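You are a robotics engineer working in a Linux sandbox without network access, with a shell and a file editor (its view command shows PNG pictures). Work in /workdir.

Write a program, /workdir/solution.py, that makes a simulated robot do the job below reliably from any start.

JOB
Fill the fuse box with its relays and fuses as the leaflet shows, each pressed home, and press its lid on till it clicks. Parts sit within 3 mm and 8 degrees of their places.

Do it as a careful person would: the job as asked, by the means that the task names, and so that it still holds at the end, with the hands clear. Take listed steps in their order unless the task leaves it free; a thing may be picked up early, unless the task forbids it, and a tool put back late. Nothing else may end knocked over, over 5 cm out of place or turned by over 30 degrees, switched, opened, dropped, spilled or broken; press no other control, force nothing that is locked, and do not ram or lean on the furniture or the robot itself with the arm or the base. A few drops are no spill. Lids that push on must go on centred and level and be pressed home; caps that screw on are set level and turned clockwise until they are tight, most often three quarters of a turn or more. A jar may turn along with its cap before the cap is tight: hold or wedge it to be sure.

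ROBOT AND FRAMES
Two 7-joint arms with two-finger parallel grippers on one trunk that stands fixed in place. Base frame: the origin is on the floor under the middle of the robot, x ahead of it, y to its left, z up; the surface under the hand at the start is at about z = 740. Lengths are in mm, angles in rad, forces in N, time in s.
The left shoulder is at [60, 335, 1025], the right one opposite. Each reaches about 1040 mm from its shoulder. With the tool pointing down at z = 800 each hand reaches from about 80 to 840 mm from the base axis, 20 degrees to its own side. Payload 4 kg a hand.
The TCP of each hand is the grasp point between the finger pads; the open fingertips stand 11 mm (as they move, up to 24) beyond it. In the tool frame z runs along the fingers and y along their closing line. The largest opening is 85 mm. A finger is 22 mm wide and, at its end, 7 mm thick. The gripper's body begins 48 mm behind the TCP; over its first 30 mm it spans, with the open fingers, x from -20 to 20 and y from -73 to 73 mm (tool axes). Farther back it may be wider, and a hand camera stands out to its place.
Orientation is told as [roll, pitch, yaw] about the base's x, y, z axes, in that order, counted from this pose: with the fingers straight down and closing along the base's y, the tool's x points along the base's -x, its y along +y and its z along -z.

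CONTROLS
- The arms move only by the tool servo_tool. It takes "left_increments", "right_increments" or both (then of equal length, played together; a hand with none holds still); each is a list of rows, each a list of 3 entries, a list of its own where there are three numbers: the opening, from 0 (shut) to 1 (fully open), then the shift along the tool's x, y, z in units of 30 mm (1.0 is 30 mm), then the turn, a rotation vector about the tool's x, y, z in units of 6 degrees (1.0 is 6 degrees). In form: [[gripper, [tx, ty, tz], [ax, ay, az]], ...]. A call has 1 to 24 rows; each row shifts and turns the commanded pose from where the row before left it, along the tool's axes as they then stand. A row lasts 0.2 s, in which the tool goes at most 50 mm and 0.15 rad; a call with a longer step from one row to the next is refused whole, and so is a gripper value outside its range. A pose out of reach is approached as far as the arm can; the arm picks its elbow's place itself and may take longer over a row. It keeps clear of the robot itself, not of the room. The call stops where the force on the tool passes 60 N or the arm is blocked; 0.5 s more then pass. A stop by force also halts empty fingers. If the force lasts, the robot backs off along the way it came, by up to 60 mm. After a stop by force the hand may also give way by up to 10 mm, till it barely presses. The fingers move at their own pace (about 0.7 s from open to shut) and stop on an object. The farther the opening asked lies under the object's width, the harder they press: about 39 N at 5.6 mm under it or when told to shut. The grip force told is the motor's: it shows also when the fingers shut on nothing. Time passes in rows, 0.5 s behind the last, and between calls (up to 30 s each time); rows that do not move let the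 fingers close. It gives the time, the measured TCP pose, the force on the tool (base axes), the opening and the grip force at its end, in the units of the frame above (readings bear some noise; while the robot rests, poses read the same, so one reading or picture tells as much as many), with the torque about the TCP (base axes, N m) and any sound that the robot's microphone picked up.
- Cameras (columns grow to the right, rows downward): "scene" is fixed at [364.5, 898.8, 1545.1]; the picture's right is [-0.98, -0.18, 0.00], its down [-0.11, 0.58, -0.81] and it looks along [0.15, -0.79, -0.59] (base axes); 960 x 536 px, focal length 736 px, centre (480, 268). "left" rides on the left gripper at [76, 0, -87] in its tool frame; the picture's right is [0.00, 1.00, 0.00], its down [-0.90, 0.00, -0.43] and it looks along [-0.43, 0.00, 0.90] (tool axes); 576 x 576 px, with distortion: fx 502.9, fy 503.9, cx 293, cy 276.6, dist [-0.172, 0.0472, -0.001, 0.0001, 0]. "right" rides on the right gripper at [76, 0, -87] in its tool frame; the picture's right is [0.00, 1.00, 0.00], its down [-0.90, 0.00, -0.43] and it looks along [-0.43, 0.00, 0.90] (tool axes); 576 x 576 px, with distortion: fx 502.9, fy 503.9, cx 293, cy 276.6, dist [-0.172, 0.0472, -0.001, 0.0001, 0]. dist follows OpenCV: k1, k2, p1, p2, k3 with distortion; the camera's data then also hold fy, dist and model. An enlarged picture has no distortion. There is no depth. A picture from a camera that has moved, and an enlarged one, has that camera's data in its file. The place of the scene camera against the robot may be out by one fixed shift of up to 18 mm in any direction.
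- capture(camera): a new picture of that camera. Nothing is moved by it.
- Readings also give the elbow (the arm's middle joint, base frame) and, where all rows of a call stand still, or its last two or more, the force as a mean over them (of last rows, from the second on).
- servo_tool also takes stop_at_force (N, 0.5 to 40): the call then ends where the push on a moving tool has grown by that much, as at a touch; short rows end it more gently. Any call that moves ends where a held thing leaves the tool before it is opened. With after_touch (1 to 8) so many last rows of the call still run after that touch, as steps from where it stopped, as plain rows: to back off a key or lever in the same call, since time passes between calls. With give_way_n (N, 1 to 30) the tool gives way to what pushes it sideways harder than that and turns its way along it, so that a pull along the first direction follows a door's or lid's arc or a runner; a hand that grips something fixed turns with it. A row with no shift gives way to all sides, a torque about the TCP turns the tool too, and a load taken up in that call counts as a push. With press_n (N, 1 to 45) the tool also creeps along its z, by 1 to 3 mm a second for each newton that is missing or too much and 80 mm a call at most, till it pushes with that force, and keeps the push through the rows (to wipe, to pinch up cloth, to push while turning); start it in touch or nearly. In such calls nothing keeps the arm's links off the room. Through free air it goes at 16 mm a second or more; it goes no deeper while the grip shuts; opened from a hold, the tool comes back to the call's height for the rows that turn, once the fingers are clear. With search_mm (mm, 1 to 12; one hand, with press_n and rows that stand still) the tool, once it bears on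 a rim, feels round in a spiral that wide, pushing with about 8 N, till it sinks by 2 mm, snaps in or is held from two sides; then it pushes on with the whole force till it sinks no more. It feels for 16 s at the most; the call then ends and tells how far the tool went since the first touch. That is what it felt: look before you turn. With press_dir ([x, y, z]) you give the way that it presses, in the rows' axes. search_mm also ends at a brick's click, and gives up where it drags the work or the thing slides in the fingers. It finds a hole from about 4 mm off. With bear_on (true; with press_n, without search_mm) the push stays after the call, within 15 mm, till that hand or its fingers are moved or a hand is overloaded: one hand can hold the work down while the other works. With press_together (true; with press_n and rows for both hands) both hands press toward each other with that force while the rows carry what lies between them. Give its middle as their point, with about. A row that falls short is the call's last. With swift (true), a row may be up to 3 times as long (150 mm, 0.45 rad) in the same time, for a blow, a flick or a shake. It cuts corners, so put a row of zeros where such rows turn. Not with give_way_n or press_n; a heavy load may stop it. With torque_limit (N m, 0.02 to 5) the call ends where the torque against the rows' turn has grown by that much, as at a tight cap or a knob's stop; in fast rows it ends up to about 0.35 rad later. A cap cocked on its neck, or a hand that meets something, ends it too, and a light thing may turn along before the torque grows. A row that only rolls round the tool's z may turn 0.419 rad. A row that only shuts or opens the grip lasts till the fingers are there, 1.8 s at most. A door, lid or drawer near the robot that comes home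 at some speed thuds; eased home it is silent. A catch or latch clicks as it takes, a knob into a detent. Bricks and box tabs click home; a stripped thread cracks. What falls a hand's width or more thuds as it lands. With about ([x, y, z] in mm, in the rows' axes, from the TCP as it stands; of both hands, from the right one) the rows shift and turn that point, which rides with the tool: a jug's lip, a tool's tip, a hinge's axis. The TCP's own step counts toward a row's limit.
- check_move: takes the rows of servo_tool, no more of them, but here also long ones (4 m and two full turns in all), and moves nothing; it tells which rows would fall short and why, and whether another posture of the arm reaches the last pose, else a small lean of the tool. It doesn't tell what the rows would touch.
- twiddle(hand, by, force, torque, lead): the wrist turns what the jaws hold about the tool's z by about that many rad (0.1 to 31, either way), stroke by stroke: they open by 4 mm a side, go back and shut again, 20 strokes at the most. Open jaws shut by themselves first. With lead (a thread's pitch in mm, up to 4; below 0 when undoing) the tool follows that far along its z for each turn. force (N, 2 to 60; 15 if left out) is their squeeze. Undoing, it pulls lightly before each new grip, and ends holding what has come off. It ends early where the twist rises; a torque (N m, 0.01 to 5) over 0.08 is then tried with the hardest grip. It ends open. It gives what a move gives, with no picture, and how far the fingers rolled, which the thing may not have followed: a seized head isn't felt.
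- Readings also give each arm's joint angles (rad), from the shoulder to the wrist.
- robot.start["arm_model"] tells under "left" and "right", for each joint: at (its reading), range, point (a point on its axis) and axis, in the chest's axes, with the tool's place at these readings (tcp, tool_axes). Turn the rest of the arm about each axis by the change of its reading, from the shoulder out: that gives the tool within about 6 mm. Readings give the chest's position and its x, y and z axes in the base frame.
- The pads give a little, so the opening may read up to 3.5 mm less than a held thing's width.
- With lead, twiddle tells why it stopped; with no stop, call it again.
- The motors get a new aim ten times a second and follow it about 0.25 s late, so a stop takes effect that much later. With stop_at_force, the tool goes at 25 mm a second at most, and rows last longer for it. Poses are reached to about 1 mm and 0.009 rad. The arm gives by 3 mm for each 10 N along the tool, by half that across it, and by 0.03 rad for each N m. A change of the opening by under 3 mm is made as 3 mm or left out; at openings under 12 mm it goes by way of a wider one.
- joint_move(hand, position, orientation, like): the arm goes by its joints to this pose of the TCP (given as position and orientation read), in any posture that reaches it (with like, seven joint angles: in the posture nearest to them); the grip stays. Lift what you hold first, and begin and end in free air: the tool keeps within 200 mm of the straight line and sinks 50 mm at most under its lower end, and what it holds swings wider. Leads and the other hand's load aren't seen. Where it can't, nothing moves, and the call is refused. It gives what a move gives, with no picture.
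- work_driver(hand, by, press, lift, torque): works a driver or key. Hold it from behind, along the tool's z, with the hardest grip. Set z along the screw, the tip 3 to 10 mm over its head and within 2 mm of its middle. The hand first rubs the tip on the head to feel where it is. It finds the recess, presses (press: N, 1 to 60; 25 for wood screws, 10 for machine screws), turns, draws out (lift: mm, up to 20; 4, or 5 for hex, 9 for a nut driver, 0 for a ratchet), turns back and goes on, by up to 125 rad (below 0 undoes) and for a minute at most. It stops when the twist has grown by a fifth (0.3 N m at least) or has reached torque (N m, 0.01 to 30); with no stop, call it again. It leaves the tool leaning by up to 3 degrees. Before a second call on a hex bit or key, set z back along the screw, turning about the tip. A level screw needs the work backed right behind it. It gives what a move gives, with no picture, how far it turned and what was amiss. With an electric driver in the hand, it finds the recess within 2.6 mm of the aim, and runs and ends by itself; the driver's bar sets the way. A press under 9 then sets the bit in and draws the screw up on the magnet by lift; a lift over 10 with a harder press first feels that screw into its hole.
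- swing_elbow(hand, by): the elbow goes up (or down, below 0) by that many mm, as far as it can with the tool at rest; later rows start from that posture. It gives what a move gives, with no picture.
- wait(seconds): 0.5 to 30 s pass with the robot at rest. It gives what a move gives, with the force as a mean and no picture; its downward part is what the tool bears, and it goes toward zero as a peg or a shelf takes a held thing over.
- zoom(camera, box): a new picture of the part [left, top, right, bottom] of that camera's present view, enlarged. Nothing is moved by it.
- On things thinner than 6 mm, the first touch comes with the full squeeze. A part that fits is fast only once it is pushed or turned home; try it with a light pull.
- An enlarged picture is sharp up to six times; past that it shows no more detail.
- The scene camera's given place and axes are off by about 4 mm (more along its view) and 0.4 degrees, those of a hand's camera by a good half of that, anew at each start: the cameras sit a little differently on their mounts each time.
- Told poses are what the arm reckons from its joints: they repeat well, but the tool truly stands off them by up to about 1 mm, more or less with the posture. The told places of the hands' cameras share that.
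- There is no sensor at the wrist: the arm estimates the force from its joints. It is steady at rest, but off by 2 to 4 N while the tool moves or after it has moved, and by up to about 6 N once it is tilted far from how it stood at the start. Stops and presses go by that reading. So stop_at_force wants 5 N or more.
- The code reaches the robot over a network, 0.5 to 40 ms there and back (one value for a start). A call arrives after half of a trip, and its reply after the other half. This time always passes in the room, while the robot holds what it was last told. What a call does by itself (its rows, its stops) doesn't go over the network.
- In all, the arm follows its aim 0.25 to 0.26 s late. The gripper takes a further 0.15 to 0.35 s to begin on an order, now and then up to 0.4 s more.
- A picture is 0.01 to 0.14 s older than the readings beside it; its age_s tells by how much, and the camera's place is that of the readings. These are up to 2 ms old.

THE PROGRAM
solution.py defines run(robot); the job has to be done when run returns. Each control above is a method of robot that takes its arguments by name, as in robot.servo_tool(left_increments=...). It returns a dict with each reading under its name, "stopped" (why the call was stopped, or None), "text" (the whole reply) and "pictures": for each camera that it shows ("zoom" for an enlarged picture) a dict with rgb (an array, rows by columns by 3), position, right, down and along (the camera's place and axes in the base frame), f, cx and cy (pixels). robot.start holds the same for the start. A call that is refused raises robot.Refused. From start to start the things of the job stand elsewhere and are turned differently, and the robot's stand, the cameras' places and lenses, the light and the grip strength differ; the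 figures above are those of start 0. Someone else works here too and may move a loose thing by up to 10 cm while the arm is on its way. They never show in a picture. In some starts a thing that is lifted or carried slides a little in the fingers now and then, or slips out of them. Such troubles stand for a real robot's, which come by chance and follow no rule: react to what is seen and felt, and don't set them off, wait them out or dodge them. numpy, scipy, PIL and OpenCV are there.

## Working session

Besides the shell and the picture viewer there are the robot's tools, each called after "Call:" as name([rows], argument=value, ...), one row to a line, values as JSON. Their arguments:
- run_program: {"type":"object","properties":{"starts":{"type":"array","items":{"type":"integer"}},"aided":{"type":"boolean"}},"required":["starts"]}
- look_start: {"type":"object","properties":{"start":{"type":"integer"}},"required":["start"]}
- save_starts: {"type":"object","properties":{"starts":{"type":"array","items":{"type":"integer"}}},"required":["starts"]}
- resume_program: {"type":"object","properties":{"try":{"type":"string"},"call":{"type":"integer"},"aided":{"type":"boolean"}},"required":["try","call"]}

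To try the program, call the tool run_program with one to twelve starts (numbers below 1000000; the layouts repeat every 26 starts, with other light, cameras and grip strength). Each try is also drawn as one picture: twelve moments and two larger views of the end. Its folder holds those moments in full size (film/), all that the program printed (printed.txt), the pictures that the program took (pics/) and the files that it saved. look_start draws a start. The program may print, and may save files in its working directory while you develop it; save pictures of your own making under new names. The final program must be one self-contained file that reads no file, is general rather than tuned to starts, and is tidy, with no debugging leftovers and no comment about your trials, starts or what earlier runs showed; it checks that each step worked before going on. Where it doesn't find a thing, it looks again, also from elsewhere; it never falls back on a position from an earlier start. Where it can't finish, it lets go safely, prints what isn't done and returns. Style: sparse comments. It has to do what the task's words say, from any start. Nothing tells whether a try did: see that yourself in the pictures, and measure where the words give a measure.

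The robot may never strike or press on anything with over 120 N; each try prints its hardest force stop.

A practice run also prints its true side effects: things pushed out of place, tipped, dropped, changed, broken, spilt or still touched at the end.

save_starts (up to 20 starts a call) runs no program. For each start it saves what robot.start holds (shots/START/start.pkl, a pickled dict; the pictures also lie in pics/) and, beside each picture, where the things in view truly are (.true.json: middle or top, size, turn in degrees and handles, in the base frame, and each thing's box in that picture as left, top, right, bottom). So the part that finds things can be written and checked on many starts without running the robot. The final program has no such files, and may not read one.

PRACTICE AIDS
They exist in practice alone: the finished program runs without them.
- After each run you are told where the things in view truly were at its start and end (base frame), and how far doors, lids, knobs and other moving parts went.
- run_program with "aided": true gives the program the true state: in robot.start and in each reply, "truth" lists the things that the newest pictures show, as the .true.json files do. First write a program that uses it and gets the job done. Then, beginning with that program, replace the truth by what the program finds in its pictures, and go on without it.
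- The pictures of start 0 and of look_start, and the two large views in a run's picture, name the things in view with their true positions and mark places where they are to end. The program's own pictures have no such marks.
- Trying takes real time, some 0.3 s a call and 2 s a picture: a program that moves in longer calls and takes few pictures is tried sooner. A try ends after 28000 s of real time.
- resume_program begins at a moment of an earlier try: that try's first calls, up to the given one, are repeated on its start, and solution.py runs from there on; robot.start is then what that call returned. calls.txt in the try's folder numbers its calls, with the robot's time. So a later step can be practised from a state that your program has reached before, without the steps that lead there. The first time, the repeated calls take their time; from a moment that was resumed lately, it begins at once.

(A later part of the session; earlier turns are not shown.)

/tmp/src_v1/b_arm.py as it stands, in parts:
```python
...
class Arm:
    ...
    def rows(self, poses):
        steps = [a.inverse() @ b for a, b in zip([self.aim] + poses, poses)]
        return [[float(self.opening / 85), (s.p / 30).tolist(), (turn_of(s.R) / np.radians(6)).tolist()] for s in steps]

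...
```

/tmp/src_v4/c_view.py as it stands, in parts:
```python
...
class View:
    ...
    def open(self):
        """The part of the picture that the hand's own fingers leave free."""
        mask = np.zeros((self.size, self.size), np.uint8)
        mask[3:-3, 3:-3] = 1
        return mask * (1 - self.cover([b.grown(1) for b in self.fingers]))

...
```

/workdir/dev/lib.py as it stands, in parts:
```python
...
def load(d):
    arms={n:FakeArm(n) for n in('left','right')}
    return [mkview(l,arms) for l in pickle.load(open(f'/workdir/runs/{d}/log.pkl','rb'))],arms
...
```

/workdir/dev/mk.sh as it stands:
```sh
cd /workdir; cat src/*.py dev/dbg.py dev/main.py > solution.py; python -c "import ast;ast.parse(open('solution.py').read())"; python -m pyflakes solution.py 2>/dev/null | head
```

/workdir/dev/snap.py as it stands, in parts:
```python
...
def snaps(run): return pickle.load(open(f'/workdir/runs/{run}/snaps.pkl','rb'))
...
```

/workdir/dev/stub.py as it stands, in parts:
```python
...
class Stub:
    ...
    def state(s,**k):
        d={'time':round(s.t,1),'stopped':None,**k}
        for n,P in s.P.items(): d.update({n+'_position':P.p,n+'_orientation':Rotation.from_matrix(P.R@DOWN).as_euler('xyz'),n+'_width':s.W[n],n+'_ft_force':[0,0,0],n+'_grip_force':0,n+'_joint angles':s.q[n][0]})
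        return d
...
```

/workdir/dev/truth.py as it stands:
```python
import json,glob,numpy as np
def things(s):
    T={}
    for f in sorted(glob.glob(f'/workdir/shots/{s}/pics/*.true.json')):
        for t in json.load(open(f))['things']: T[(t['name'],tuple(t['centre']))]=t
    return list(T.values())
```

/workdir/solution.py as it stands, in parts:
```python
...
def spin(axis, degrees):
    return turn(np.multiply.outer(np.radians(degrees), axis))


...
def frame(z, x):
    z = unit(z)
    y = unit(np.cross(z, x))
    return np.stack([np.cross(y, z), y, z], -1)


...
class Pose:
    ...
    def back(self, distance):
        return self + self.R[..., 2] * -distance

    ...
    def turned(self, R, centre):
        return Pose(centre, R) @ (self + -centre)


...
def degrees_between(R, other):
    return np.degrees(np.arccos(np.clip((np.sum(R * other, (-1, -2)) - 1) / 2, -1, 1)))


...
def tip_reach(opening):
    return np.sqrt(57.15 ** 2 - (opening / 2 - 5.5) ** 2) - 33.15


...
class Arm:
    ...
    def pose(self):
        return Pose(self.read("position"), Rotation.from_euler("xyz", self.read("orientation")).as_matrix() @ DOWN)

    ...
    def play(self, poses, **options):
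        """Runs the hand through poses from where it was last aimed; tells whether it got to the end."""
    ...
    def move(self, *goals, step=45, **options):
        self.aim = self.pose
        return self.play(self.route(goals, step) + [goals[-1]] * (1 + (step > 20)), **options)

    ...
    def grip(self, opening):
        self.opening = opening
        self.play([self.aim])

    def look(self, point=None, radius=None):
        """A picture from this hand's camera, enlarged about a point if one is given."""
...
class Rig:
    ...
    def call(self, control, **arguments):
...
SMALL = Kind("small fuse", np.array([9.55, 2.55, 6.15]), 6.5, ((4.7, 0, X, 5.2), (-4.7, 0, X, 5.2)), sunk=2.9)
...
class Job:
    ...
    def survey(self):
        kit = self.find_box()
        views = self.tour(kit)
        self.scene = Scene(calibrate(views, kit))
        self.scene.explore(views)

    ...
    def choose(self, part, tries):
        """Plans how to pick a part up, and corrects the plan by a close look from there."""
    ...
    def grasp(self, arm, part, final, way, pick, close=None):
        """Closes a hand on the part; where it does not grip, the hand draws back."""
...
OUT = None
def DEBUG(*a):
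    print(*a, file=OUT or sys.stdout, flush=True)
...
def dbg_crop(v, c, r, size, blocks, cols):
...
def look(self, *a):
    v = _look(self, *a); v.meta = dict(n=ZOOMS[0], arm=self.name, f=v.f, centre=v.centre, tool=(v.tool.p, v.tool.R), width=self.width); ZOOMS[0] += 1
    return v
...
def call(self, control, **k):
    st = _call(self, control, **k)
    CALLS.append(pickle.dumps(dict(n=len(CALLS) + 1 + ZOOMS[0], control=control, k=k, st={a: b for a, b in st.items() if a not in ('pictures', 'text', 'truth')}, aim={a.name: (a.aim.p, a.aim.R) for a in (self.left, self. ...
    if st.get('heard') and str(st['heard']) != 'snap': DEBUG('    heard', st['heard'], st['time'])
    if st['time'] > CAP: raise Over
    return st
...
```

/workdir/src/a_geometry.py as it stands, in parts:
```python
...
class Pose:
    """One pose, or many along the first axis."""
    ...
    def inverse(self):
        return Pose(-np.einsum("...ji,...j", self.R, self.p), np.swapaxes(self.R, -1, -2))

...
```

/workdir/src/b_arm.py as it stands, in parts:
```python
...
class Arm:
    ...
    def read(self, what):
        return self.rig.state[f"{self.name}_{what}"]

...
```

View /workdir/view/a.jpg

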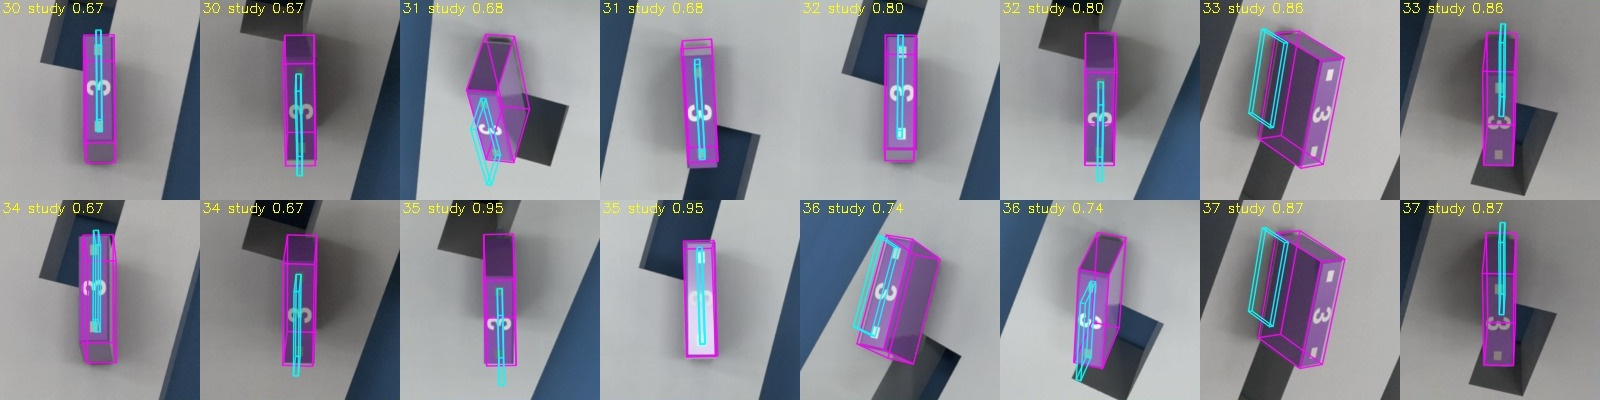

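```bash
cd /workdir; python - <<'E'
exec(open('/workdir/dev/lib.py').read())
for run in ('027_start28','027_start39','027_start36'):
    S=pickle.load(open(f'runs/{run}/snaps.pkl','rb'))
    for i,s in enumerate(S):
        P=Pose(*s['kit']).inverse()@Pose(*s['pose'])
        if s['tag']=='study' and s['part']>=9 and -14.5<P.p[2]<-11: print(run,i,s['part'],P.p.round(1),'x',P.R[:,0].round(2),'z',P.R[:,2].round(2))
E
grep -A4 "^purple small" runs/027_start39/debug.txt | cut -c1-200;  grep -A4 "^white small" runs/027_start36/debug.txt | cut -c1-200; python - <<'E'
import json,glob
for n in range(26):
    f=glob.glob(f'/workdir/shots/{n}/pics/*.true.json'); seen={}
    for g in f:
        d=json.load(open(g)); things=d if isinstance(d,list) else d.get('things',d)
        for t in things:
            if 'centre' in t: seen[(t['name'],tuple(t['centre']))]=t
    box=[t for t in seen.values() if 'open fuse box' in t['name']]
    for t in seen.values():
        if ('fuse' in t['name'] or 'relay' in t['name']) and 'box' not in t['name']:
            z=t['centre'][2]; up=t['tilt']<25
            norm={'small':(765,757),'large':(765,),'relay':(772,)}[[k for k in('small','large','relay') if k in t['name']][0]]
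            if up and z not in norm: print(n,t['name'],t['centre'],t['yaw'],t['tilt'],t['foot_top_z'])
E
```

```text
027_start28 30 14 [-11.9 160.  -12.8] x [-0.97 -0.22 -0.  ] z [-0.  0. -1.]
027_start28 31 14 [ -9.2 159.2 -12.9] x [0.96 0.28 0.  ] z [-0.  0. -1.]
027_start28 32 14 [ -7.2 161.1 -13. ] x [0.96 0.28 0.  ] z [-0.  0. -1.]
027_start28 33 14 [ -8.4 162.8 -13. ] x [ 0.96  0.28 -0.01] z [ 0.02 -0.05  1.  ]
027_start28 34 14 [ -8.6 162.4 -13. ] x [-0.96 -0.27 -0.  ] z [-0.  0. -1.]
027_start28 35 14 [ -6.8 161.5 -12.8] x [0.96 0.3  0.  ] z [-0.  0. -1.]
027_start28 36 14 [ -8.9 162.5 -12.9] x [-0.96 -0.29 -0.  ] z [-0.  0. -1.]
027_start28 37 14 [ -9.9 164.5 -13.3] x [ 0.95  0.3  -0.03] z [ 0.05 -0.04  1.  ]
027_start28 48 14 [-10.1 164.2 -12.8] x [-0.96 -0.28  0.01] z [0.01 0.   1.  ]
027_start28 49 14 [ -9.4 163.4 -13.6] x [0.96 0.29 0.  ] z [-0.02  0.04  1.  ]
027_start28 50 14 [ -8.1 163.1 -12.7] x [-0.95 -0.29 -0.08] z [-0.07 -0.04  1.  ]
027_start28 51 14 [-10.  165.2 -13.3] x [ 0.96  0.28 -0.01] z [0.   0.01 1.  ]
027_start28 52 14 [ -9.5 166.9 -13.1] x [-0.96 -0.29  0.02] z [0.01 0.03 1.  ]
027_start28 53 14 [ -8.9 167.9 -13.1] x [0.96 0.28 0.  ] z [-0.01  0.    1.  ]
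027_start28 54 14 [-11.3 169.4 -13.5] x [-0.96 -0.27  0.03] z [0.02 0.04 1.  ]
027_start28 55 14 [-12.7 169.4 -13.4] x [-0.96 -0.28  0.03] z [0.03 0.02 1.  ]
027_start28 57 14 [-12.8 168.5 -12.9] x [0.95 0.3  0.  ] z [-0.  0. -1.]
027_start28 58 14 [-12.5 168.  -12.9] x [0.96 0.28 0.  ] z [-0.  0. -1.]
027_start28 59 14 [-12.2 169.  -12.9] x [-0.96 -0.29 -0.  ] z [-0.  0. -1.]
027_start28 60 14 [-14.3 170.7 -12.8] x [-0.96 -0.3  -0.  ] z [-0.  0. -1.]
027_start28 61 14 [-14.1 170.4 -12.9] x [-0.96 -0.28 -0.  ] z [-0.  0. -1.]
027_start28 62 14 [-14.6 170.7 -12.8] x [-0.96 -0.28 -0.  ] z [-0.  0. -1.]
027_start28 63 14 [-13.9 169.4 -12.8] x [0.96 0.29 0.  ] z [-0.  0. -1.]
027_start39 38 14 [  1.8 166.7 -12.5] x [-0.69  0.72 -0.01] z [-0.01  0.01  1.  ]
027_start36 30 12 [  6.8 317.8 -13. ] x [-0.68  0.74 -0.  ] z [0.03 0.03 1.  ]
purple small fuse [649.43  25.9  771.81] t 1256.6
      free 0.86 flat 0.52 [0.   0.16] askew 1.0 dz 10.7
   #38 study shift [ 0.94  0.71 -0.27] turn [-0.87  1.08  1.09] flip 179 match 0.86 lead 0.022
  pick right 1.1  w 5.1 bite 6.8 spare 5.5 tilt 1.0
   grasp off [0.54 0.3  0.21] [-0.67 -0.3  -0.08] [-0.75 -0.37 -0.18] F [1.0, 1.2, 1.4] [0.7, 0.9, 1.7] width 5.3 of 5.1 asked 0 grip 22.2 False
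white small fuse [654.99 227.1  771.85] t 1152.2
      free 0.79 flat 0.59 [0.01 0.16] askew 3.0 dz 10.3
   #30 study shift [ 0.6   0.12 -0.46] turn [-2.12  1.73  0.53] flip 0 match 0.79 lead 0.020
  pick left 1.6  w 5.1 bite 6.8 spare 5.5 tilt 3.0
   grasp off [-0.06  0.   -0.03] [0.04 0.18 0.04] [ 0.16 -0.24 -0.17] F [-0.4, -1.0, 1.4] [0.5, -0.6, 1.5] width 5.2 of 5.1 asked 0 grip 34.5 False
2 small purple fuse [588.0, 19.0, 768.0] -77.0 1 [758.0, 777.0]
10 small white fuse [655.0, 228.0, 768.0] 43.0 0 [758.0, 777.0]
13 small purple fuse [650.0, 26.0, 768.0] -138.0 3 [759.0, 778.0]
```

```bash
cd /workdir; cat > dev/t_stuck.py <<'E'
def work(self):
    self.survey(); sc=self.scene; part=sc.parts[14]; rows=[]
    pick=self.choose(part,[]); arm,final=pick.arm,part.pose@pick.hold.tool
    DEBUG('pick',arm.name,pick.hold.width,pick.hold.bite,(sc.kit.inverse()@part.pose).p)
    self.grasp(arm,part,final,Z,pick)
    def snap(tag):
        c=arm.pose(Z*24); v=arm.look(c,24); im=dbg_crop(v,c,23,260,[],[]); cv2.putText(im,tag+f" w{arm.width}",(2,14),0,.5,(255,0,0),1); rows.append(im)
        DEBUG('   T',tag,'w',arm.width,'g',arm.read('grip_force'),'at',arm.pose.p-final.p,'F',arm.read('ft_force'),self.rig.state['stopped'])
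    snap('shut')
    for k in range(3): self.rig.call('wait',seconds=0.5); DEBUG('   T wait',arm.pose.p-final.p,arm.read('ft_force'))
    for k in range(1,9):
        arm.play([final+np.array([0,-3*k,0.5])]*3); snap(f'y{3*k}')
    for k in range(1,4):
        arm.play([final+np.array([0,-24,4*k])]*3); snap(f'z{4*k}')
    cv2.imwrite('stuck.jpg',np.vstack([np.hstack(rows[i:i+6]) for i in (0,6)])[...,::-1])
Job.work=work
E
bash dev/mk.sh; cp solution.py /tmp/sol_027.py; cat dev/t_stuck.py >> solution.py
```

```text
(no output)
```

Call:
run_program(starts=[28])

```text
start 28: the program ran to its end; ended at 158 s after 88 calls; force stops 0; side effects: none; picture: runs/028_start28/film.png
truly, at the start (base frame, mm): black cube relay middle [739.0, -122.0, 754.0], turned 39.0 degrees; green cube relay middle [705.0, 192.0, 762.0], turned 7.0 degrees; black cube relay middle [746.0, -9.0, 754.0], turned -169.0 degrees; grey cube relay middle [711.0, 93.0, 762.0], turned -8.0 degrees; blue slim relay middle [697.0, -6.0, 756.0], turned 29.0 degrees; brown slim relay middle [631.0, -17.0, 756.0], turned -176.0 degrees; large orange fuse middle [518.0, -14.0, 752.0], turned 140.0 degrees; large red fuse middle [468.0, 265.0, 744.0], turned 99.0 degrees; large green fuse middle [502.0, 75.0, 752.0], turned 107.0 degrees; small red fuse middle [482.0, -34.0, 743.0], turned -57.0 degrees; small blue fuse middle [459.0, 210.0, 743.0], turned -33.0 degrees; small yellow fuse middle [457.0, 154.0, 743.0], turned -107.0 degrees; small white fuse middle [481.0, 115.0, 743.0], turned 129.0 degrees; small red fuse middle [471.0, 29.0, 743.0], turned -2.0 degrees; small purple fuse middle [588.0, 19.0, 768.0], turned -77.0 degrees; small blue fuse middle [504.0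, 163.0, 751.0], turned -166.0 degrees
truly, at the end (base frame, mm): black cube relay middle [739.0, -122.0, 754.0], turned 39.0 degrees; green cube relay middle [704.0, 193.0, 762.0], turned 8.0 degrees; black cube relay middle [746.0, -9.0, 754.0], turned -169.0 degrees; grey cube relay middle [710.0, 93.0, 762.0], turned -8.0 degrees; blue slim relay middle [697.0, -5.0, 756.0], turned 29.0 degrees; brown slim relay middle [630.0, -16.0, 756.0], turned -175.0 degrees; large orange fuse middle [517.0, -13.0, 752.0], turned 140.0 degrees; large red fuse middle [468.0, 265.0, 744.0], turned 99.0 degrees; large green fuse middle [501.0, 75.0, 752.0], turned 107.0 degrees; small red fuse middle [482.0, -34.0, 743.0], turned -57.0 degrees; small blue fuse middle [459.0, 210.0, 743.0], turned -33.0 degrees; small yellow fuse middle [457.0, 154.0, 743.0], turned -107.0 degrees; small white fuse middle [481.0, 115.0, 743.0], turned 129.0 degrees; small red fuse middle [471.0, 29.0, 743.0], turned -2.0 degrees; small purple fuse middle [591.0, 20.0, 768.0], turned -74.0 degrees; small blue fuse middle [502.0, 164.0, 751.0], turned -165.0 degrees
Not done: black cube relay, dark green cube relay, black cube relay, grey cube relay, blue slim relay, brown slim relay, orange large fuse, red large fuse, green large fuse, red small fuse, blue small fuse, yellow small fuse, white small fuse, red small fuse, purple small fuse, blue small fuse, black lid
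```

```bash
cd /workdir; grep "  T \|^pick\|grasp\|END\|Error" runs/028_start28/debug.txt | cut -c1-200
```

```text
pick right 5.1 6.366666666666671 [-12.26 159.42 -12.95]
   grasp off [ 0.44 -0.19  0.5 ] [-0.46 -0.29  0.28] [-0.77  0.15  1.98] F [-1.2, 0.8, -0.3] [-1.1, -3.1, -2.5] width 5.3 of 5.1 asked 0 grip 30.9 False
   T shut w 5.3 g 30.9 at [-0.71 -0.32 -1.98] F [-1.1, -3.1, -2.5] None
   T wait [-0.41 -0.42 -1.88] [0.3, -1.7, -3.0]
   T wait [-0.61 -0.32 -2.08] [0.4, -3.2, -1.4]
   T wait [-0.81  0.28 -1.78] [0.3, -3.3, -1.5]
   T y3 w 5.3 g 28.6 at [-1.71 -0.52 -0.28] F [-3.1, 8.8, -8.3] None
   T y6 w 5.3 g 29.3 at [-2.41 -1.62 -0.98] F [-5.3, 9.3, -1.8] None
   T y9 w 0.0 g 24.8 at [ 0.29 -9.72  0.52] F [0.8, -1.5, -3.5] stopped in row 3 (right hand): the held thing left the tool; the commanded pose is now the measured one
   T y12 w 0.0 g 24.9 at [  0.09 -11.92   0.92] F [-0.2, -0.1, -1.4] None
   T y15 w 0.0 g 24.3 at [ -0.01 -15.22   0.62] F [-1.0, -0.3, -1.7] None
   T y18 w 0.0 g 25.3 at [  0.29 -17.92   0.62] F [-1.1, -0.1, -3.0] None
   T y21 w 0.0 g 24.9 at [ -0.31 -21.02   0.72] F [-1.0, 0.4, -1.3] None
   T y24 w 0.0 g 24.5 at [ -0.21 -23.92   0.52] F [-0.8, 1.6, -1.8] None
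   T z4 w 0.0 g 25.0 at [ -0.01 -23.72   4.02] F [-2.2, 2.1, -1.7] None
   T z8 w 0.0 g 24.6 at [  0.19 -23.72   7.92] F [-0.7, 1.6, -0.8] None
   T z12 w 0.0 g 25.1 at [ -0.01 -23.82  12.02] F [-1.5, 0.6, -1.5] None
END 157.6 cpu 43.527561877 rss 384
```

View /workdir/runs/028_start28/stuck.jpg

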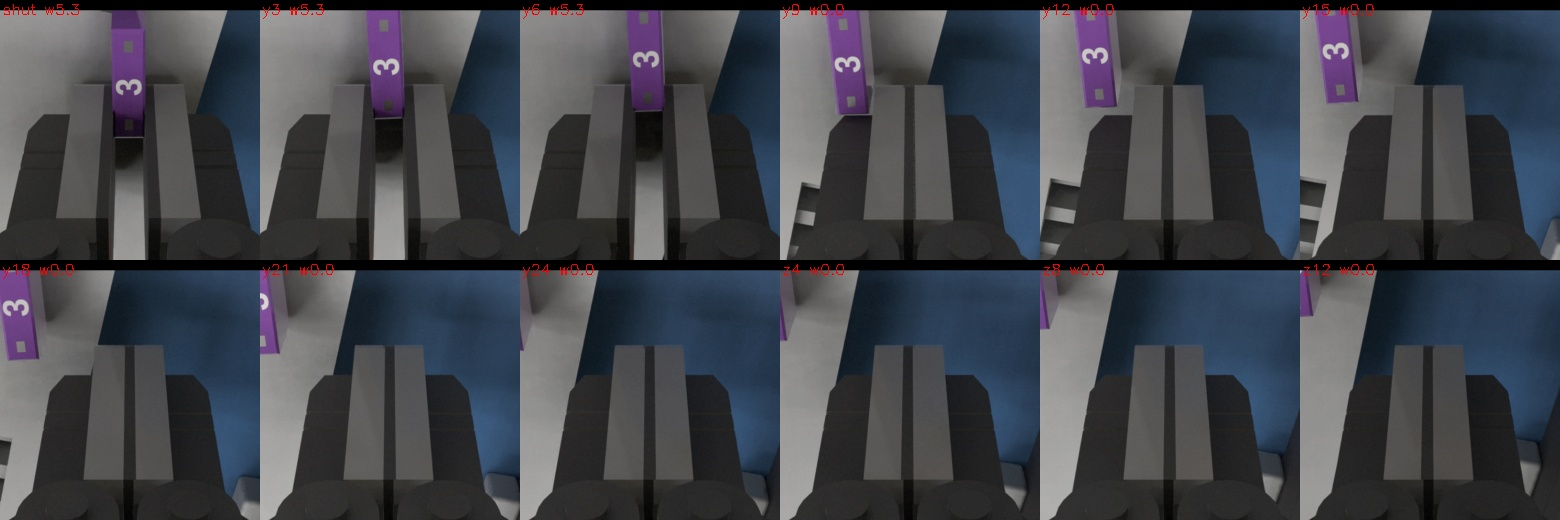

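```bash
cd /workdir; sed -n '52,66p' runs/028_start28/calls.txt | cut -c1-150; cat > dev/t_res.py <<'E'
def run(robot):
    global OUT; OUT=open('debug.txt','w')
    st0=pickle.load(open('/workdir/shots/2/start.pkl','rb'))
    robot.start=dict(robot.start); robot.start.setdefault('arm_model',st0['arm_model'])
    job=Job(robot); s=pickle.load(open('/workdir/runs/028_start28/snaps.pkl','rb'))[-1]
    kit,P=Pose(*s['kit']),Pose(*s['pose']); arm=job.rig.right; rows=[]
    if P.R[2,2]<0: P=P@Pose([0,0,0],spin(X,180))
    R=min([frame(-Z,k*P.R[:,0]) for k in(1,-1)],key=lambda R:degrees_between(R,arm.pose.R))
    def snap(tag):
        c=arm.pose(Z*24); v=arm.look(c,24); im=dbg_crop(v,c,23,260,[],[]); cv2.putText(im,tag+f" w{arm.width}",(2,14),0,.5,(255,0,0),1); rows.append(im); say(tag)
    def say(tag):
        DEBUG('   T',tag,'w',arm.width,'g',arm.read('grip_force'),'at',arm.pose.p-final.p,'F',arm.read('ft_force'),'M',arm.read('torque'),(job.rig.state['stopped'] or '')[:70])
    final=Pose(P.p+Z*(6.15-BITE),R).back(tip_reach(5.1)); foot=P.p-Z*6.15
    arm.opening=16; arm.move(final+Z*25); arm.move(final,step=4,stop_at_force=8); arm.grip(0); snap('shut')
    test(arm,final,foot,snap,say,kit)
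    rows+=[rows[0]*0]*(-len(rows)%6)
    cv2.imwrite('stuck.jpg',np.vstack([np.hstack(rows[i:i+6]) for i in range(0,len(rows),6)])[...,::-1])
E
cat > /tmp/t1.py <<'E'
BITE=7
def test(arm,final,foot,snap,say,kit):
    ax=final.R[:,0]; side=np.cross(ax,Z)
    if side[1]>0: ax,side=-ax,-side
    for a in range(6,49,6):
        arm.play([final.turned(spin(ax,a),foot+2.55*side)+Z*(a/8)]*2); snap(f'a{a}') if a%12==0 else say(f'a{a}')
        if not arm.holds: return
    arm.move(arm.pose+Z*15,step=3,stop_at_force=25); snap('up')
E
cat /tmp/sol_027.py dev/t_res.py /tmp/t1.py > solution.py
```

```text
52 123.5 s servo_tool
53 125.7 s swing_elbow
54 129.8 s servo_tool
55 129.8 s zoom
56 132.4 s servo_tool
57 132.4 s zoom
58 136.9 s servo_tool
59 137.6 s servo_tool
60 138.9 s servo_tool
61 140.6 s servo_tool
62 142.2 s servo_tool
63 142.2 s zoom
64 143.3 s wait
65 144.3 s wait
66 145.3 s wait
```

Call:
resume_program(try="runs/028_start28", call=59)

```text
start 28: the program ran to its end; ended at 146 s after 8 calls; force stops 0; side effects: none; picture: runs/029_start28/film.png
truly, at the start (base frame, mm): black cube relay middle [739.0, -122.0, 754.0], turned 39.0 degrees; green cube relay middle [705.0, 192.0, 762.0], turned 7.0 degrees; black cube relay middle [746.0, -9.0, 754.0], turned -169.0 degrees; grey cube relay middle [711.0, 93.0, 762.0], turned -8.0 degrees; blue slim relay middle [697.0, -6.0, 756.0], turned 29.0 degrees; brown slim relay middle [631.0, -17.0, 756.0], turned -176.0 degrees; large orange fuse middle [518.0, -14.0, 752.0], turned 140.0 degrees; large red fuse middle [468.0, 265.0, 744.0], turned 99.0 degrees; large green fuse middle [502.0, 75.0, 752.0], turned 107.0 degrees; small red fuse middle [482.0, -34.0, 743.0], turned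 -57.0 degrees; small blue fuse middle [459.0, 210.0, 743.0], turned -33.0 degrees; small yellow fuse middle [457.0, 154.0, 743.0], turned -107.0 degrees; small white fuse middle [481.0, 115.0, 743.0], turned 129.0 degrees; small red fuse middle [471.0, 29.0, 743.0], turned -2.0 degrees; small purple fuse middle [588.0, 19.0, 768.0], turned -77.0 degrees; small blue fuse middle [504.0, 163.0, 751.0], turned -166.0 degrees
truly, at the end (base frame, mm): green cube relay middle [705.0, 192.0, 762.0], turned 6.0 degrees; black cube relay middle [746.0, -9.0, 754.0], turned -169.0 degrees; grey cube relay middle [711.0, 93.0, 762.0], turned -8.0 degrees; blue slim relay middle [697.0, -5.0, 756.0], turned 29.0 degrees; brown slim relay middle [630.0, -16.0, 756.0], turned -175.0 degrees; large orange fuse middle [518.0, -14.0, 752.0], turned 140.0 degrees; large red fuse middle [468.0, 265.0, 744.0], turned 99.0 degrees; large green fuse middle [501.0, 75.0, 752.0], turned 107.0 degrees; small red fuse middle [482.0, -34.0, 743.0], turned -57.0 degrees; small blue fuse middle [459.0, 210.0, 743.0], turned -33.0 degrees; small yellow fuse middle [457.0, 154.0, 743.0], turned -107.0 degrees; small white fuse middle [481.0, 115.0, 743.0], turned 129.0 degrees; small red fuse middle [471.0, 29.0, 743.0], turned -2.0 degrees; small purple fuse middle [588.0, 20.0, 768.0], turned -76.0 degrees; small blue fuse middle [503.0, 163.0, 751.0], turned -173.0 degrees; fuse box lid middle [621.0, -394.0, 775.0], turned 16.0 degrees
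```

```bash
cd /workdir; cat runs/029_start28/debug.txt | cut -c1-200; cat runs/029_start28/printed.txt | tail -5
```

```text
   T shut w 5.3 g 30.9 at [-0.03 -0.29 -3.28] F [-0.8, 1.6, -11.4] M [1.99, 0.48, 0.27] 
   T a6 w 5.6 g 29.4 at [-0.03 -2.39 -3.18] F [-0.1, -1.3, -8.1] M [1.82, 0.52, 0.32] 
   T a12 w 5.6 g 29.7 at [ 0.97 -4.29  1.72] F [-7.2, 9.3, 2.2] M [-2.32, -0.37, 0.02] 
   T a18 w 0.0 g 24.9 at [ 3.27 -8.29  5.82] F [-0.9, 1.0, -1.2] M [-0.04, -0.18, 0.01] stopped in row 2 (right hand): the held thing left the tool; the comma
```

View /workdir/runs/029_start28/stuck.jpg

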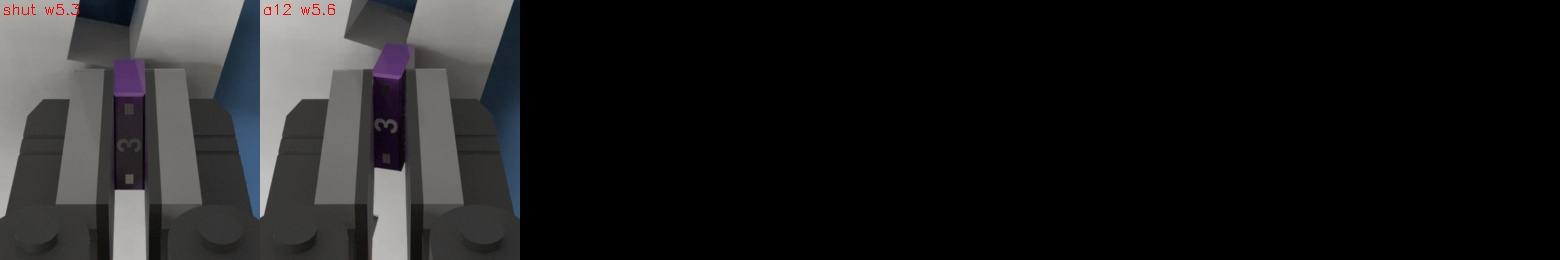

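```bash
cd /workdir; python - <<'E'
s=open('dev/t_res.py').read()
s=s.replace("k*P.R[:,0]) for k","k*P.R[:,1-AXIS]) for k").replace("tip_reach(5.1)","tip_reach(2*SMALL.half[AXIS])").replace("arm.opening=16;","arm.opening=2*SMALL.half[AXIS]+11;").replace("arm.grip(0); snap","arm.grip(SHUT); snap")
open('dev/t_res.py','w').write(s)
E
cat > /tmp/t1.py <<'E'
BITE,AXIS,SHUT=9,0,0
def test(arm,final,foot,snap,say,kit):
    way=final.R[:,1]*np.sign(final.R[0,1])
    for a in range(2,21,2):
        arm.play([final+way*a]*2); snap(f'x{a}') if a%4==0 else say(f'x{a}')
        if not arm.holds: return
    arm.move(arm.pose+Z*15,step=3,stop_at_force=25); snap('up')
E
cat /tmp/sol_027.py dev/t_res.py /tmp/t1.py > solution.py
```

```text
(no output)
```

Call:
resume_program(try="runs/028_start28", call=59)

```text
start 28: the program ran to its end; ended at 155 s after 21 calls; force stops 0; side effects: fb small6 is still touched; picture: runs/030_start28/film.png
truly, at the start (base frame, mm): black cube relay middle [739.0, -122.0, 754.0], turned 39.0 degrees; green cube relay middle [705.0, 192.0, 762.0], turned 7.0 degrees; black cube relay middle [746.0, -9.0, 754.0], turned -169.0 degrees; grey cube relay middle [711.0, 93.0, 762.0], turned -8.0 degrees; blue slim relay middle [697.0, -6.0, 756.0], turned 29.0 degrees; brown slim relay middle [631.0, -17.0, 756.0], turned -176.0 degrees; large orange fuse middle [518.0, -14.0, 752.0], turned 140.0 degrees; large red fuse middle [468.0, 265.0, 744.0], turned 99.0 degrees; large green fuse middle [502.0, 75.0, 752.0], turned 107.0 degrees; small red fuse middle [482.0, -34.0, 743.0], turned -57.0 degrees; small blue fuse middle [459.0, 210.0, 743.0], turned -33.0 degrees; small yellow fuse middle [457.0, 154.0, 743.0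], turned -107.0 degrees; small white fuse middle [481.0, 115.0, 743.0], turned 129.0 degrees; small red fuse middle [471.0, 29.0, 743.0], turned -2.0 degrees; small purple fuse middle [588.0, 19.0, 768.0], turned -77.0 degrees; small blue fuse middle [504.0, 163.0, 751.0], turned -166.0 degrees
truly, at the end (base frame, mm): black cube relay middle [743.0, -123.0, 754.0], turned 169.0 degrees; black cube relay middle [746.0, -9.0, 754.0], turned -169.0 degrees; blue slim relay middle [703.0, -5.0, 756.0], turned 43.0 degrees; brown slim relay middle [637.0, -15.0, 756.0], turned 180.0 degrees; large orange fuse middle [524.0, -11.0, 752.0], turned 140.0 degrees; large red fuse middle [468.0, 265.0, 744.0], turned 99.0 degrees; large green fuse middle [509.0, 77.0, 752.0], turned 107.0 degrees; small blue fuse middle [459.0, 210.0, 743.0], turned -33.0 degrees; small yellow fuse middle [457.0, 154.0, 743.0], turned -107.0 degrees; small white fuse middle [481.0, 115.0, 743.0], turned 129.0 degrees; small red fuse middle [471.0, 29.0, 743.0], turned -2.0 degrees; small purple fuse middle [599.0, 22.0, 768.0], turned -74.0 degrees; small blue fuse middle [512.0, 166.0, 751.0], turned -146.0 degrees; fuse box lid middle [623.0, -391.0, 775.0], turned 15.0 degrees; blue kit board middle [610.0, -137.0, 752.0], turned -90.0 degrees; open fuse box middle [610.0, -137.0, 766.0], turned -91.0 degrees
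```

```bash
cd /workdir; cat runs/030_start28/debug.txt | cut -c1-200
```

```text
   T shut w 18.8 g 30.5 at [ 0.67 -0.39  0.59] F [-2.0, 1.9, 0.7] M [-1.83, -2.03, -0.01] 
   T x2 w 18.8 g 30.0 at [1.07 0.11 0.29] F [-9.6, 2.5, 3.9] M [-0.73, -0.65, 0.13] 
   T x4 w 19.1 g 31.7 at [ 1.57  0.21 -0.01] F [-4.4, -3.3, 1.4] M [-1.58, 0.1, 0.26] 
   T x6 w 19.1 g 30.9 at [ 1.77  1.11 -1.41] F [-10.2, 1.1, -2.4] M [-1.09, -1.45, 0.07] 
   T x8 w 19.1 g 32.5 at [ 2.97  0.71 -1.81] F [-12.7, -6.5, 12.8] M [-1.28, -0.98, 0.05] 
   T x10 w 19.1 g 32.9 at [ 3.47  1.21 -2.01] F [-7.6, -6.1, -4.4] M [-1.39, -0.36, 0.19] 
   T x12 w 19.1 g 31.7 at [ 4.57  2.01 -1.91] F [-14.0, -5.9, 0.9] M [2.0, 0.7, 0.04] 
   T x14 w 19.1 g 32.1 at [ 5.37  2.61 -2.11] F [-10.7, -8.9, -0.8] M [0.67, 2.83, 0.04] 
   T x16 w 19.1 g 29.7 at [ 7.07  2.51 -2.71] F [-18.1, -4.9, -3.2] M [0.25, -3.19, -0.03] 
   T x18 w 19.1 g 30.0 at [ 8.27  4.11 -2.31] F [-12.6, -7.4, 3.6] M [-1.12, -0.49, 0.21] 
   T x20 w 19.1 g 31.3 at [10.97  3.01 -2.51] F [-14.0, -5.4, -1.2] M [1.36, 0.96, 0.14] 
   T up w 19.1 g 33.2 at [13.37  1.11  2.09] F [-4.9, 4.6, 7.3] M [-1.48, 0.22, 0.32] stopped in row 4 (right hand): the force on the tool changed by as muc
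```

View /workdir/runs/030_start28/stuck.jpg

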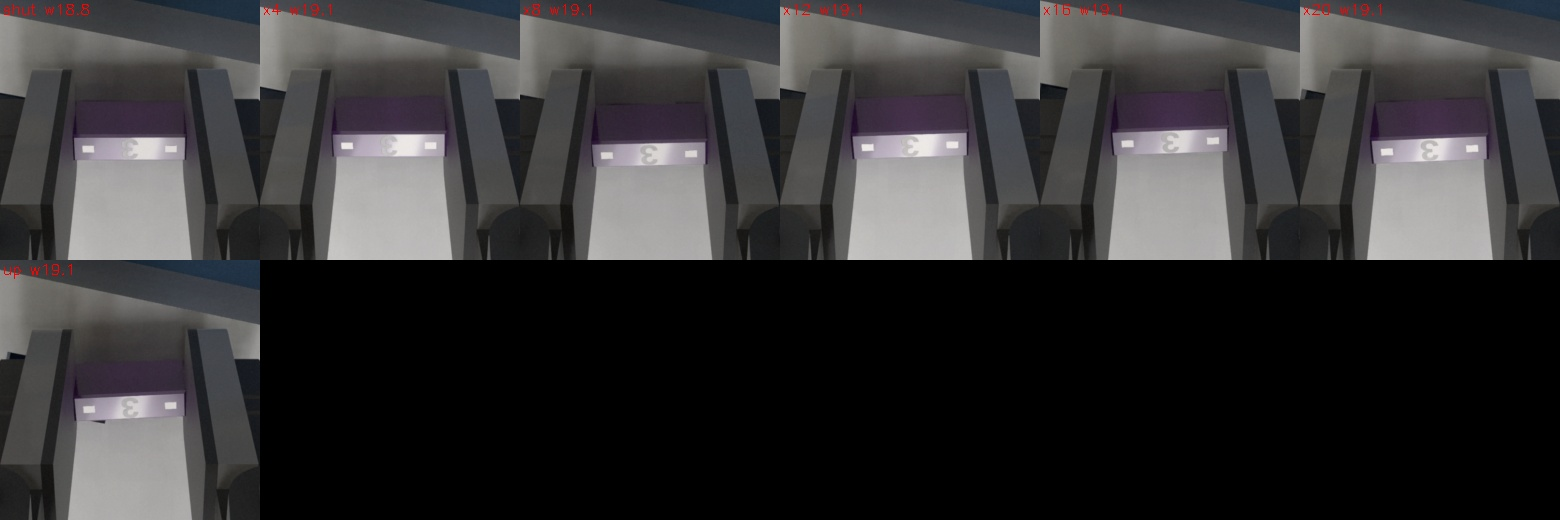

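```bash
cd /workdir; ls; wc -l src/*; cat dev/mk.sh; cat dev/dbg.py; cat dev/main.py
```

```text
dev
pics
runs
shots
solution.py
src
start0
tools_sheet.py
view
   156 src/a_geometry.py
   247 src/b_arm.py
   108 src/c_view.py
   130 src/d_box.py
   314 src/e_parts.py
   262 src/f_scene.py
   236 src/g_plan.py
   595 src/h_job.py
  2048 total
cd /workdir; cat src/*.py dev/dbg.py dev/main.py > solution.py; python -c "import ast;ast.parse(open('solution.py').read())"; python -m pyflakes solution.py 2>/dev/null | head


import pickle, time, sys
np.set_printoptions(precision=2, suppress=True, linewidth=220, legacy='1.25')
OUT = None
def DEBUG(*a):
    print(*a, file=OUT or sys.stdout, flush=True)
SNAPS, CROPS, JOB = [], [], None
EDGES = [(i, j) for i in range(8) for j in range(i) if bin(i ^ j).count('1') == 1]
def dbg_crop(v, c, r, size, blocks, cols):
    px = v.project(c); k = size / (2 * r * v.scale(c)); off = (px + .5) * k - size / 2
    src = cv2.GaussianBlur(v.rgb, (0, 0), 0.4 / k) if k < .7 else v.rgb
    im = cv2.warpAffine(src, np.array([[k, 0, k * .5 - .5 - off[0]], [0, k, k * .5 - .5 - off[1]]]), (size, size))
    im = ((im / 255) ** 0.8 * 255).astype(np.uint8)
    for b, col in zip(blocks, cols):
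        q = (v.project(b.corners()) + .5) * k - .5 - off
        for i, j in EDGES: cv2.line(im, tuple((q[i] * 16).astype(int)), tuple((q[j] * 16).astype(int)), col, 1, cv2.LINE_AA, 4)
    return im
def SHOW(tag, readings, part, guess, pose, match, lead):
    R = min((pose.R @ t for t in part.kind.likenesses), key=lambda R: degrees_between(R, guess.R))
    ref = JOB.holder.pose.R if JOB and JOB.holder else np.eye(3)
    DEBUG(f"   #{len(SNAPS)} {tag} shift", (pose.p - guess.p) @ ref, "turn", np.degrees(turn_of(R @ guess.R.T)) @ ref, "flip", int(degrees_between(R, pose.R)), f"match {match:.2f} lead {lead:.3f}")
    pk = lambda P: P and (P.p, P.R)
    sc = JOB.scene
    SNAPS.append(dict(tag=tag, part=(sc.parts + [sc.lid]).index(part), guess=pk(guess), pose=pk(pose), lead=part.lead, kit=pk(sc.kit), box=pk(sc.box), leaflet=pk(sc.leaflet),
        poses=[pk(p.pose) for p in sc.parts + [sc.lid]], holder=JOB.holder and (JOB.holder.name, pk(JOB.holder.pose), JOB.holder.width),
        arms={a.name: (a.mount_error, a.cast) for a in JOB.arms}, views=[r.view.meta for r in readings]))
    for r in readings:
        blocks = part.blocks(pose)[:1] + ([slab(*part.kind.mark, part.kind.half[2]).at(pose)] if part.kind.mark else [part.blocks(pose)[1]])
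        im = dbg_crop(r.view, pose.p, part.kind.radius * 1.15 + part.kind.pin_length * .6, 200, blocks, [(255, 0, 255), (0, 255, 255)])
        cv2.putText(im, f"{len(SNAPS)-1} {tag} {match:.2f}", (2, 12), 0, .45, (255, 255, 0), 1); CROPS.append(im)
def dbg_save():
    pickle.dump(SNAPS, open('snaps.pkl', 'wb'))
    for n in range(0, len(CROPS), 48):
        ims = CROPS[n:n + 48]; ims = ims + [ims[0] * 0] * (-len(ims) % 8)
        cv2.imwrite(f'crops{n // 48}.jpg', np.vstack([np.hstack(ims[i:i + 8]) for i in range(0, len(ims), 8)])[..., ::-1], [1, 92])


import resource, fcntl, ctypes, functools
cv2.setNumThreads(1)
_look, _init, _run, _call, ZOOMS, CALLS = Arm.look, Job.__init__, run, Rig.call, [0], []
CAP = 2700
class Over(BaseException): pass
def heavy(f):
    @functools.wraps(f)
    def g(*a, **k):
        try: locks = [open(f'/tmp/heavy{i}.lock', 'w') for i in range(2)]
        except OSError: return f(*a, **k)
        for l in locks:
            try: fcntl.flock(l, fcntl.LOCK_EX | fcntl.LOCK_NB); break
            except OSError: pass
        else: fcntl.flock(locks[int(time.time() * 1e6) % 2], fcntl.LOCK_EX)
        try: return f(*a, **k)
        finally:
            try: ctypes.CDLL(None).malloc_trim(0)
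            except Exception: pass
            for l in locks: l.close()
    return g
Scene.explore = heavy(Scene.explore)
def look(self, *a):
    v = _look(self, *a); v.meta = dict(n=ZOOMS[0], arm=self.name, f=v.f, centre=v.centre, tool=(v.tool.p, v.tool.R), width=self.width); ZOOMS[0] += 1
    return v
Arm.look = look
def call(self, control, **k):
    st = _call(self, control, **k)
    CALLS.append(pickle.dumps(dict(n=len(CALLS) + 1 + ZOOMS[0], control=control, k=k, st={a: b for a, b in st.items() if a not in ('pictures', 'text', 'truth')}, aim={a.name: (a.aim.p, a.aim.R) for a in (self.left, self.right)})))
    if st.get('heard') and str(st['heard']) != 'snap': DEBUG('    heard', st['heard'], st['time'])
    if st['time'] > CAP: raise Over
    return st
Rig.call = call
def init(self, robot):
    global JOB; _init(self, robot); JOB = self
Job.__init__ = init
def run(robot):
    global OUT; OUT = open('debug.txt', 'w')
    import traceback
    try: _run(robot)
    except Over: print('OVER TIME', [str(p) for p in JOB.scene.parts + [JOB.scene.lid] if not p.seated])
    except Exception: DEBUG(traceback.format_exc()); print('CRASH')
    DEBUG('END', JOB.rig.state['time'], 'cpu', time.process_time(), 'rss', resource.getrusage(resource.RUSAGE_SELF).ru_maxrss // 1000)
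    dbg_save(); pickle.dump([pickle.loads(c) for c in CALLS], open('calls.pkl', 'wb'))
```

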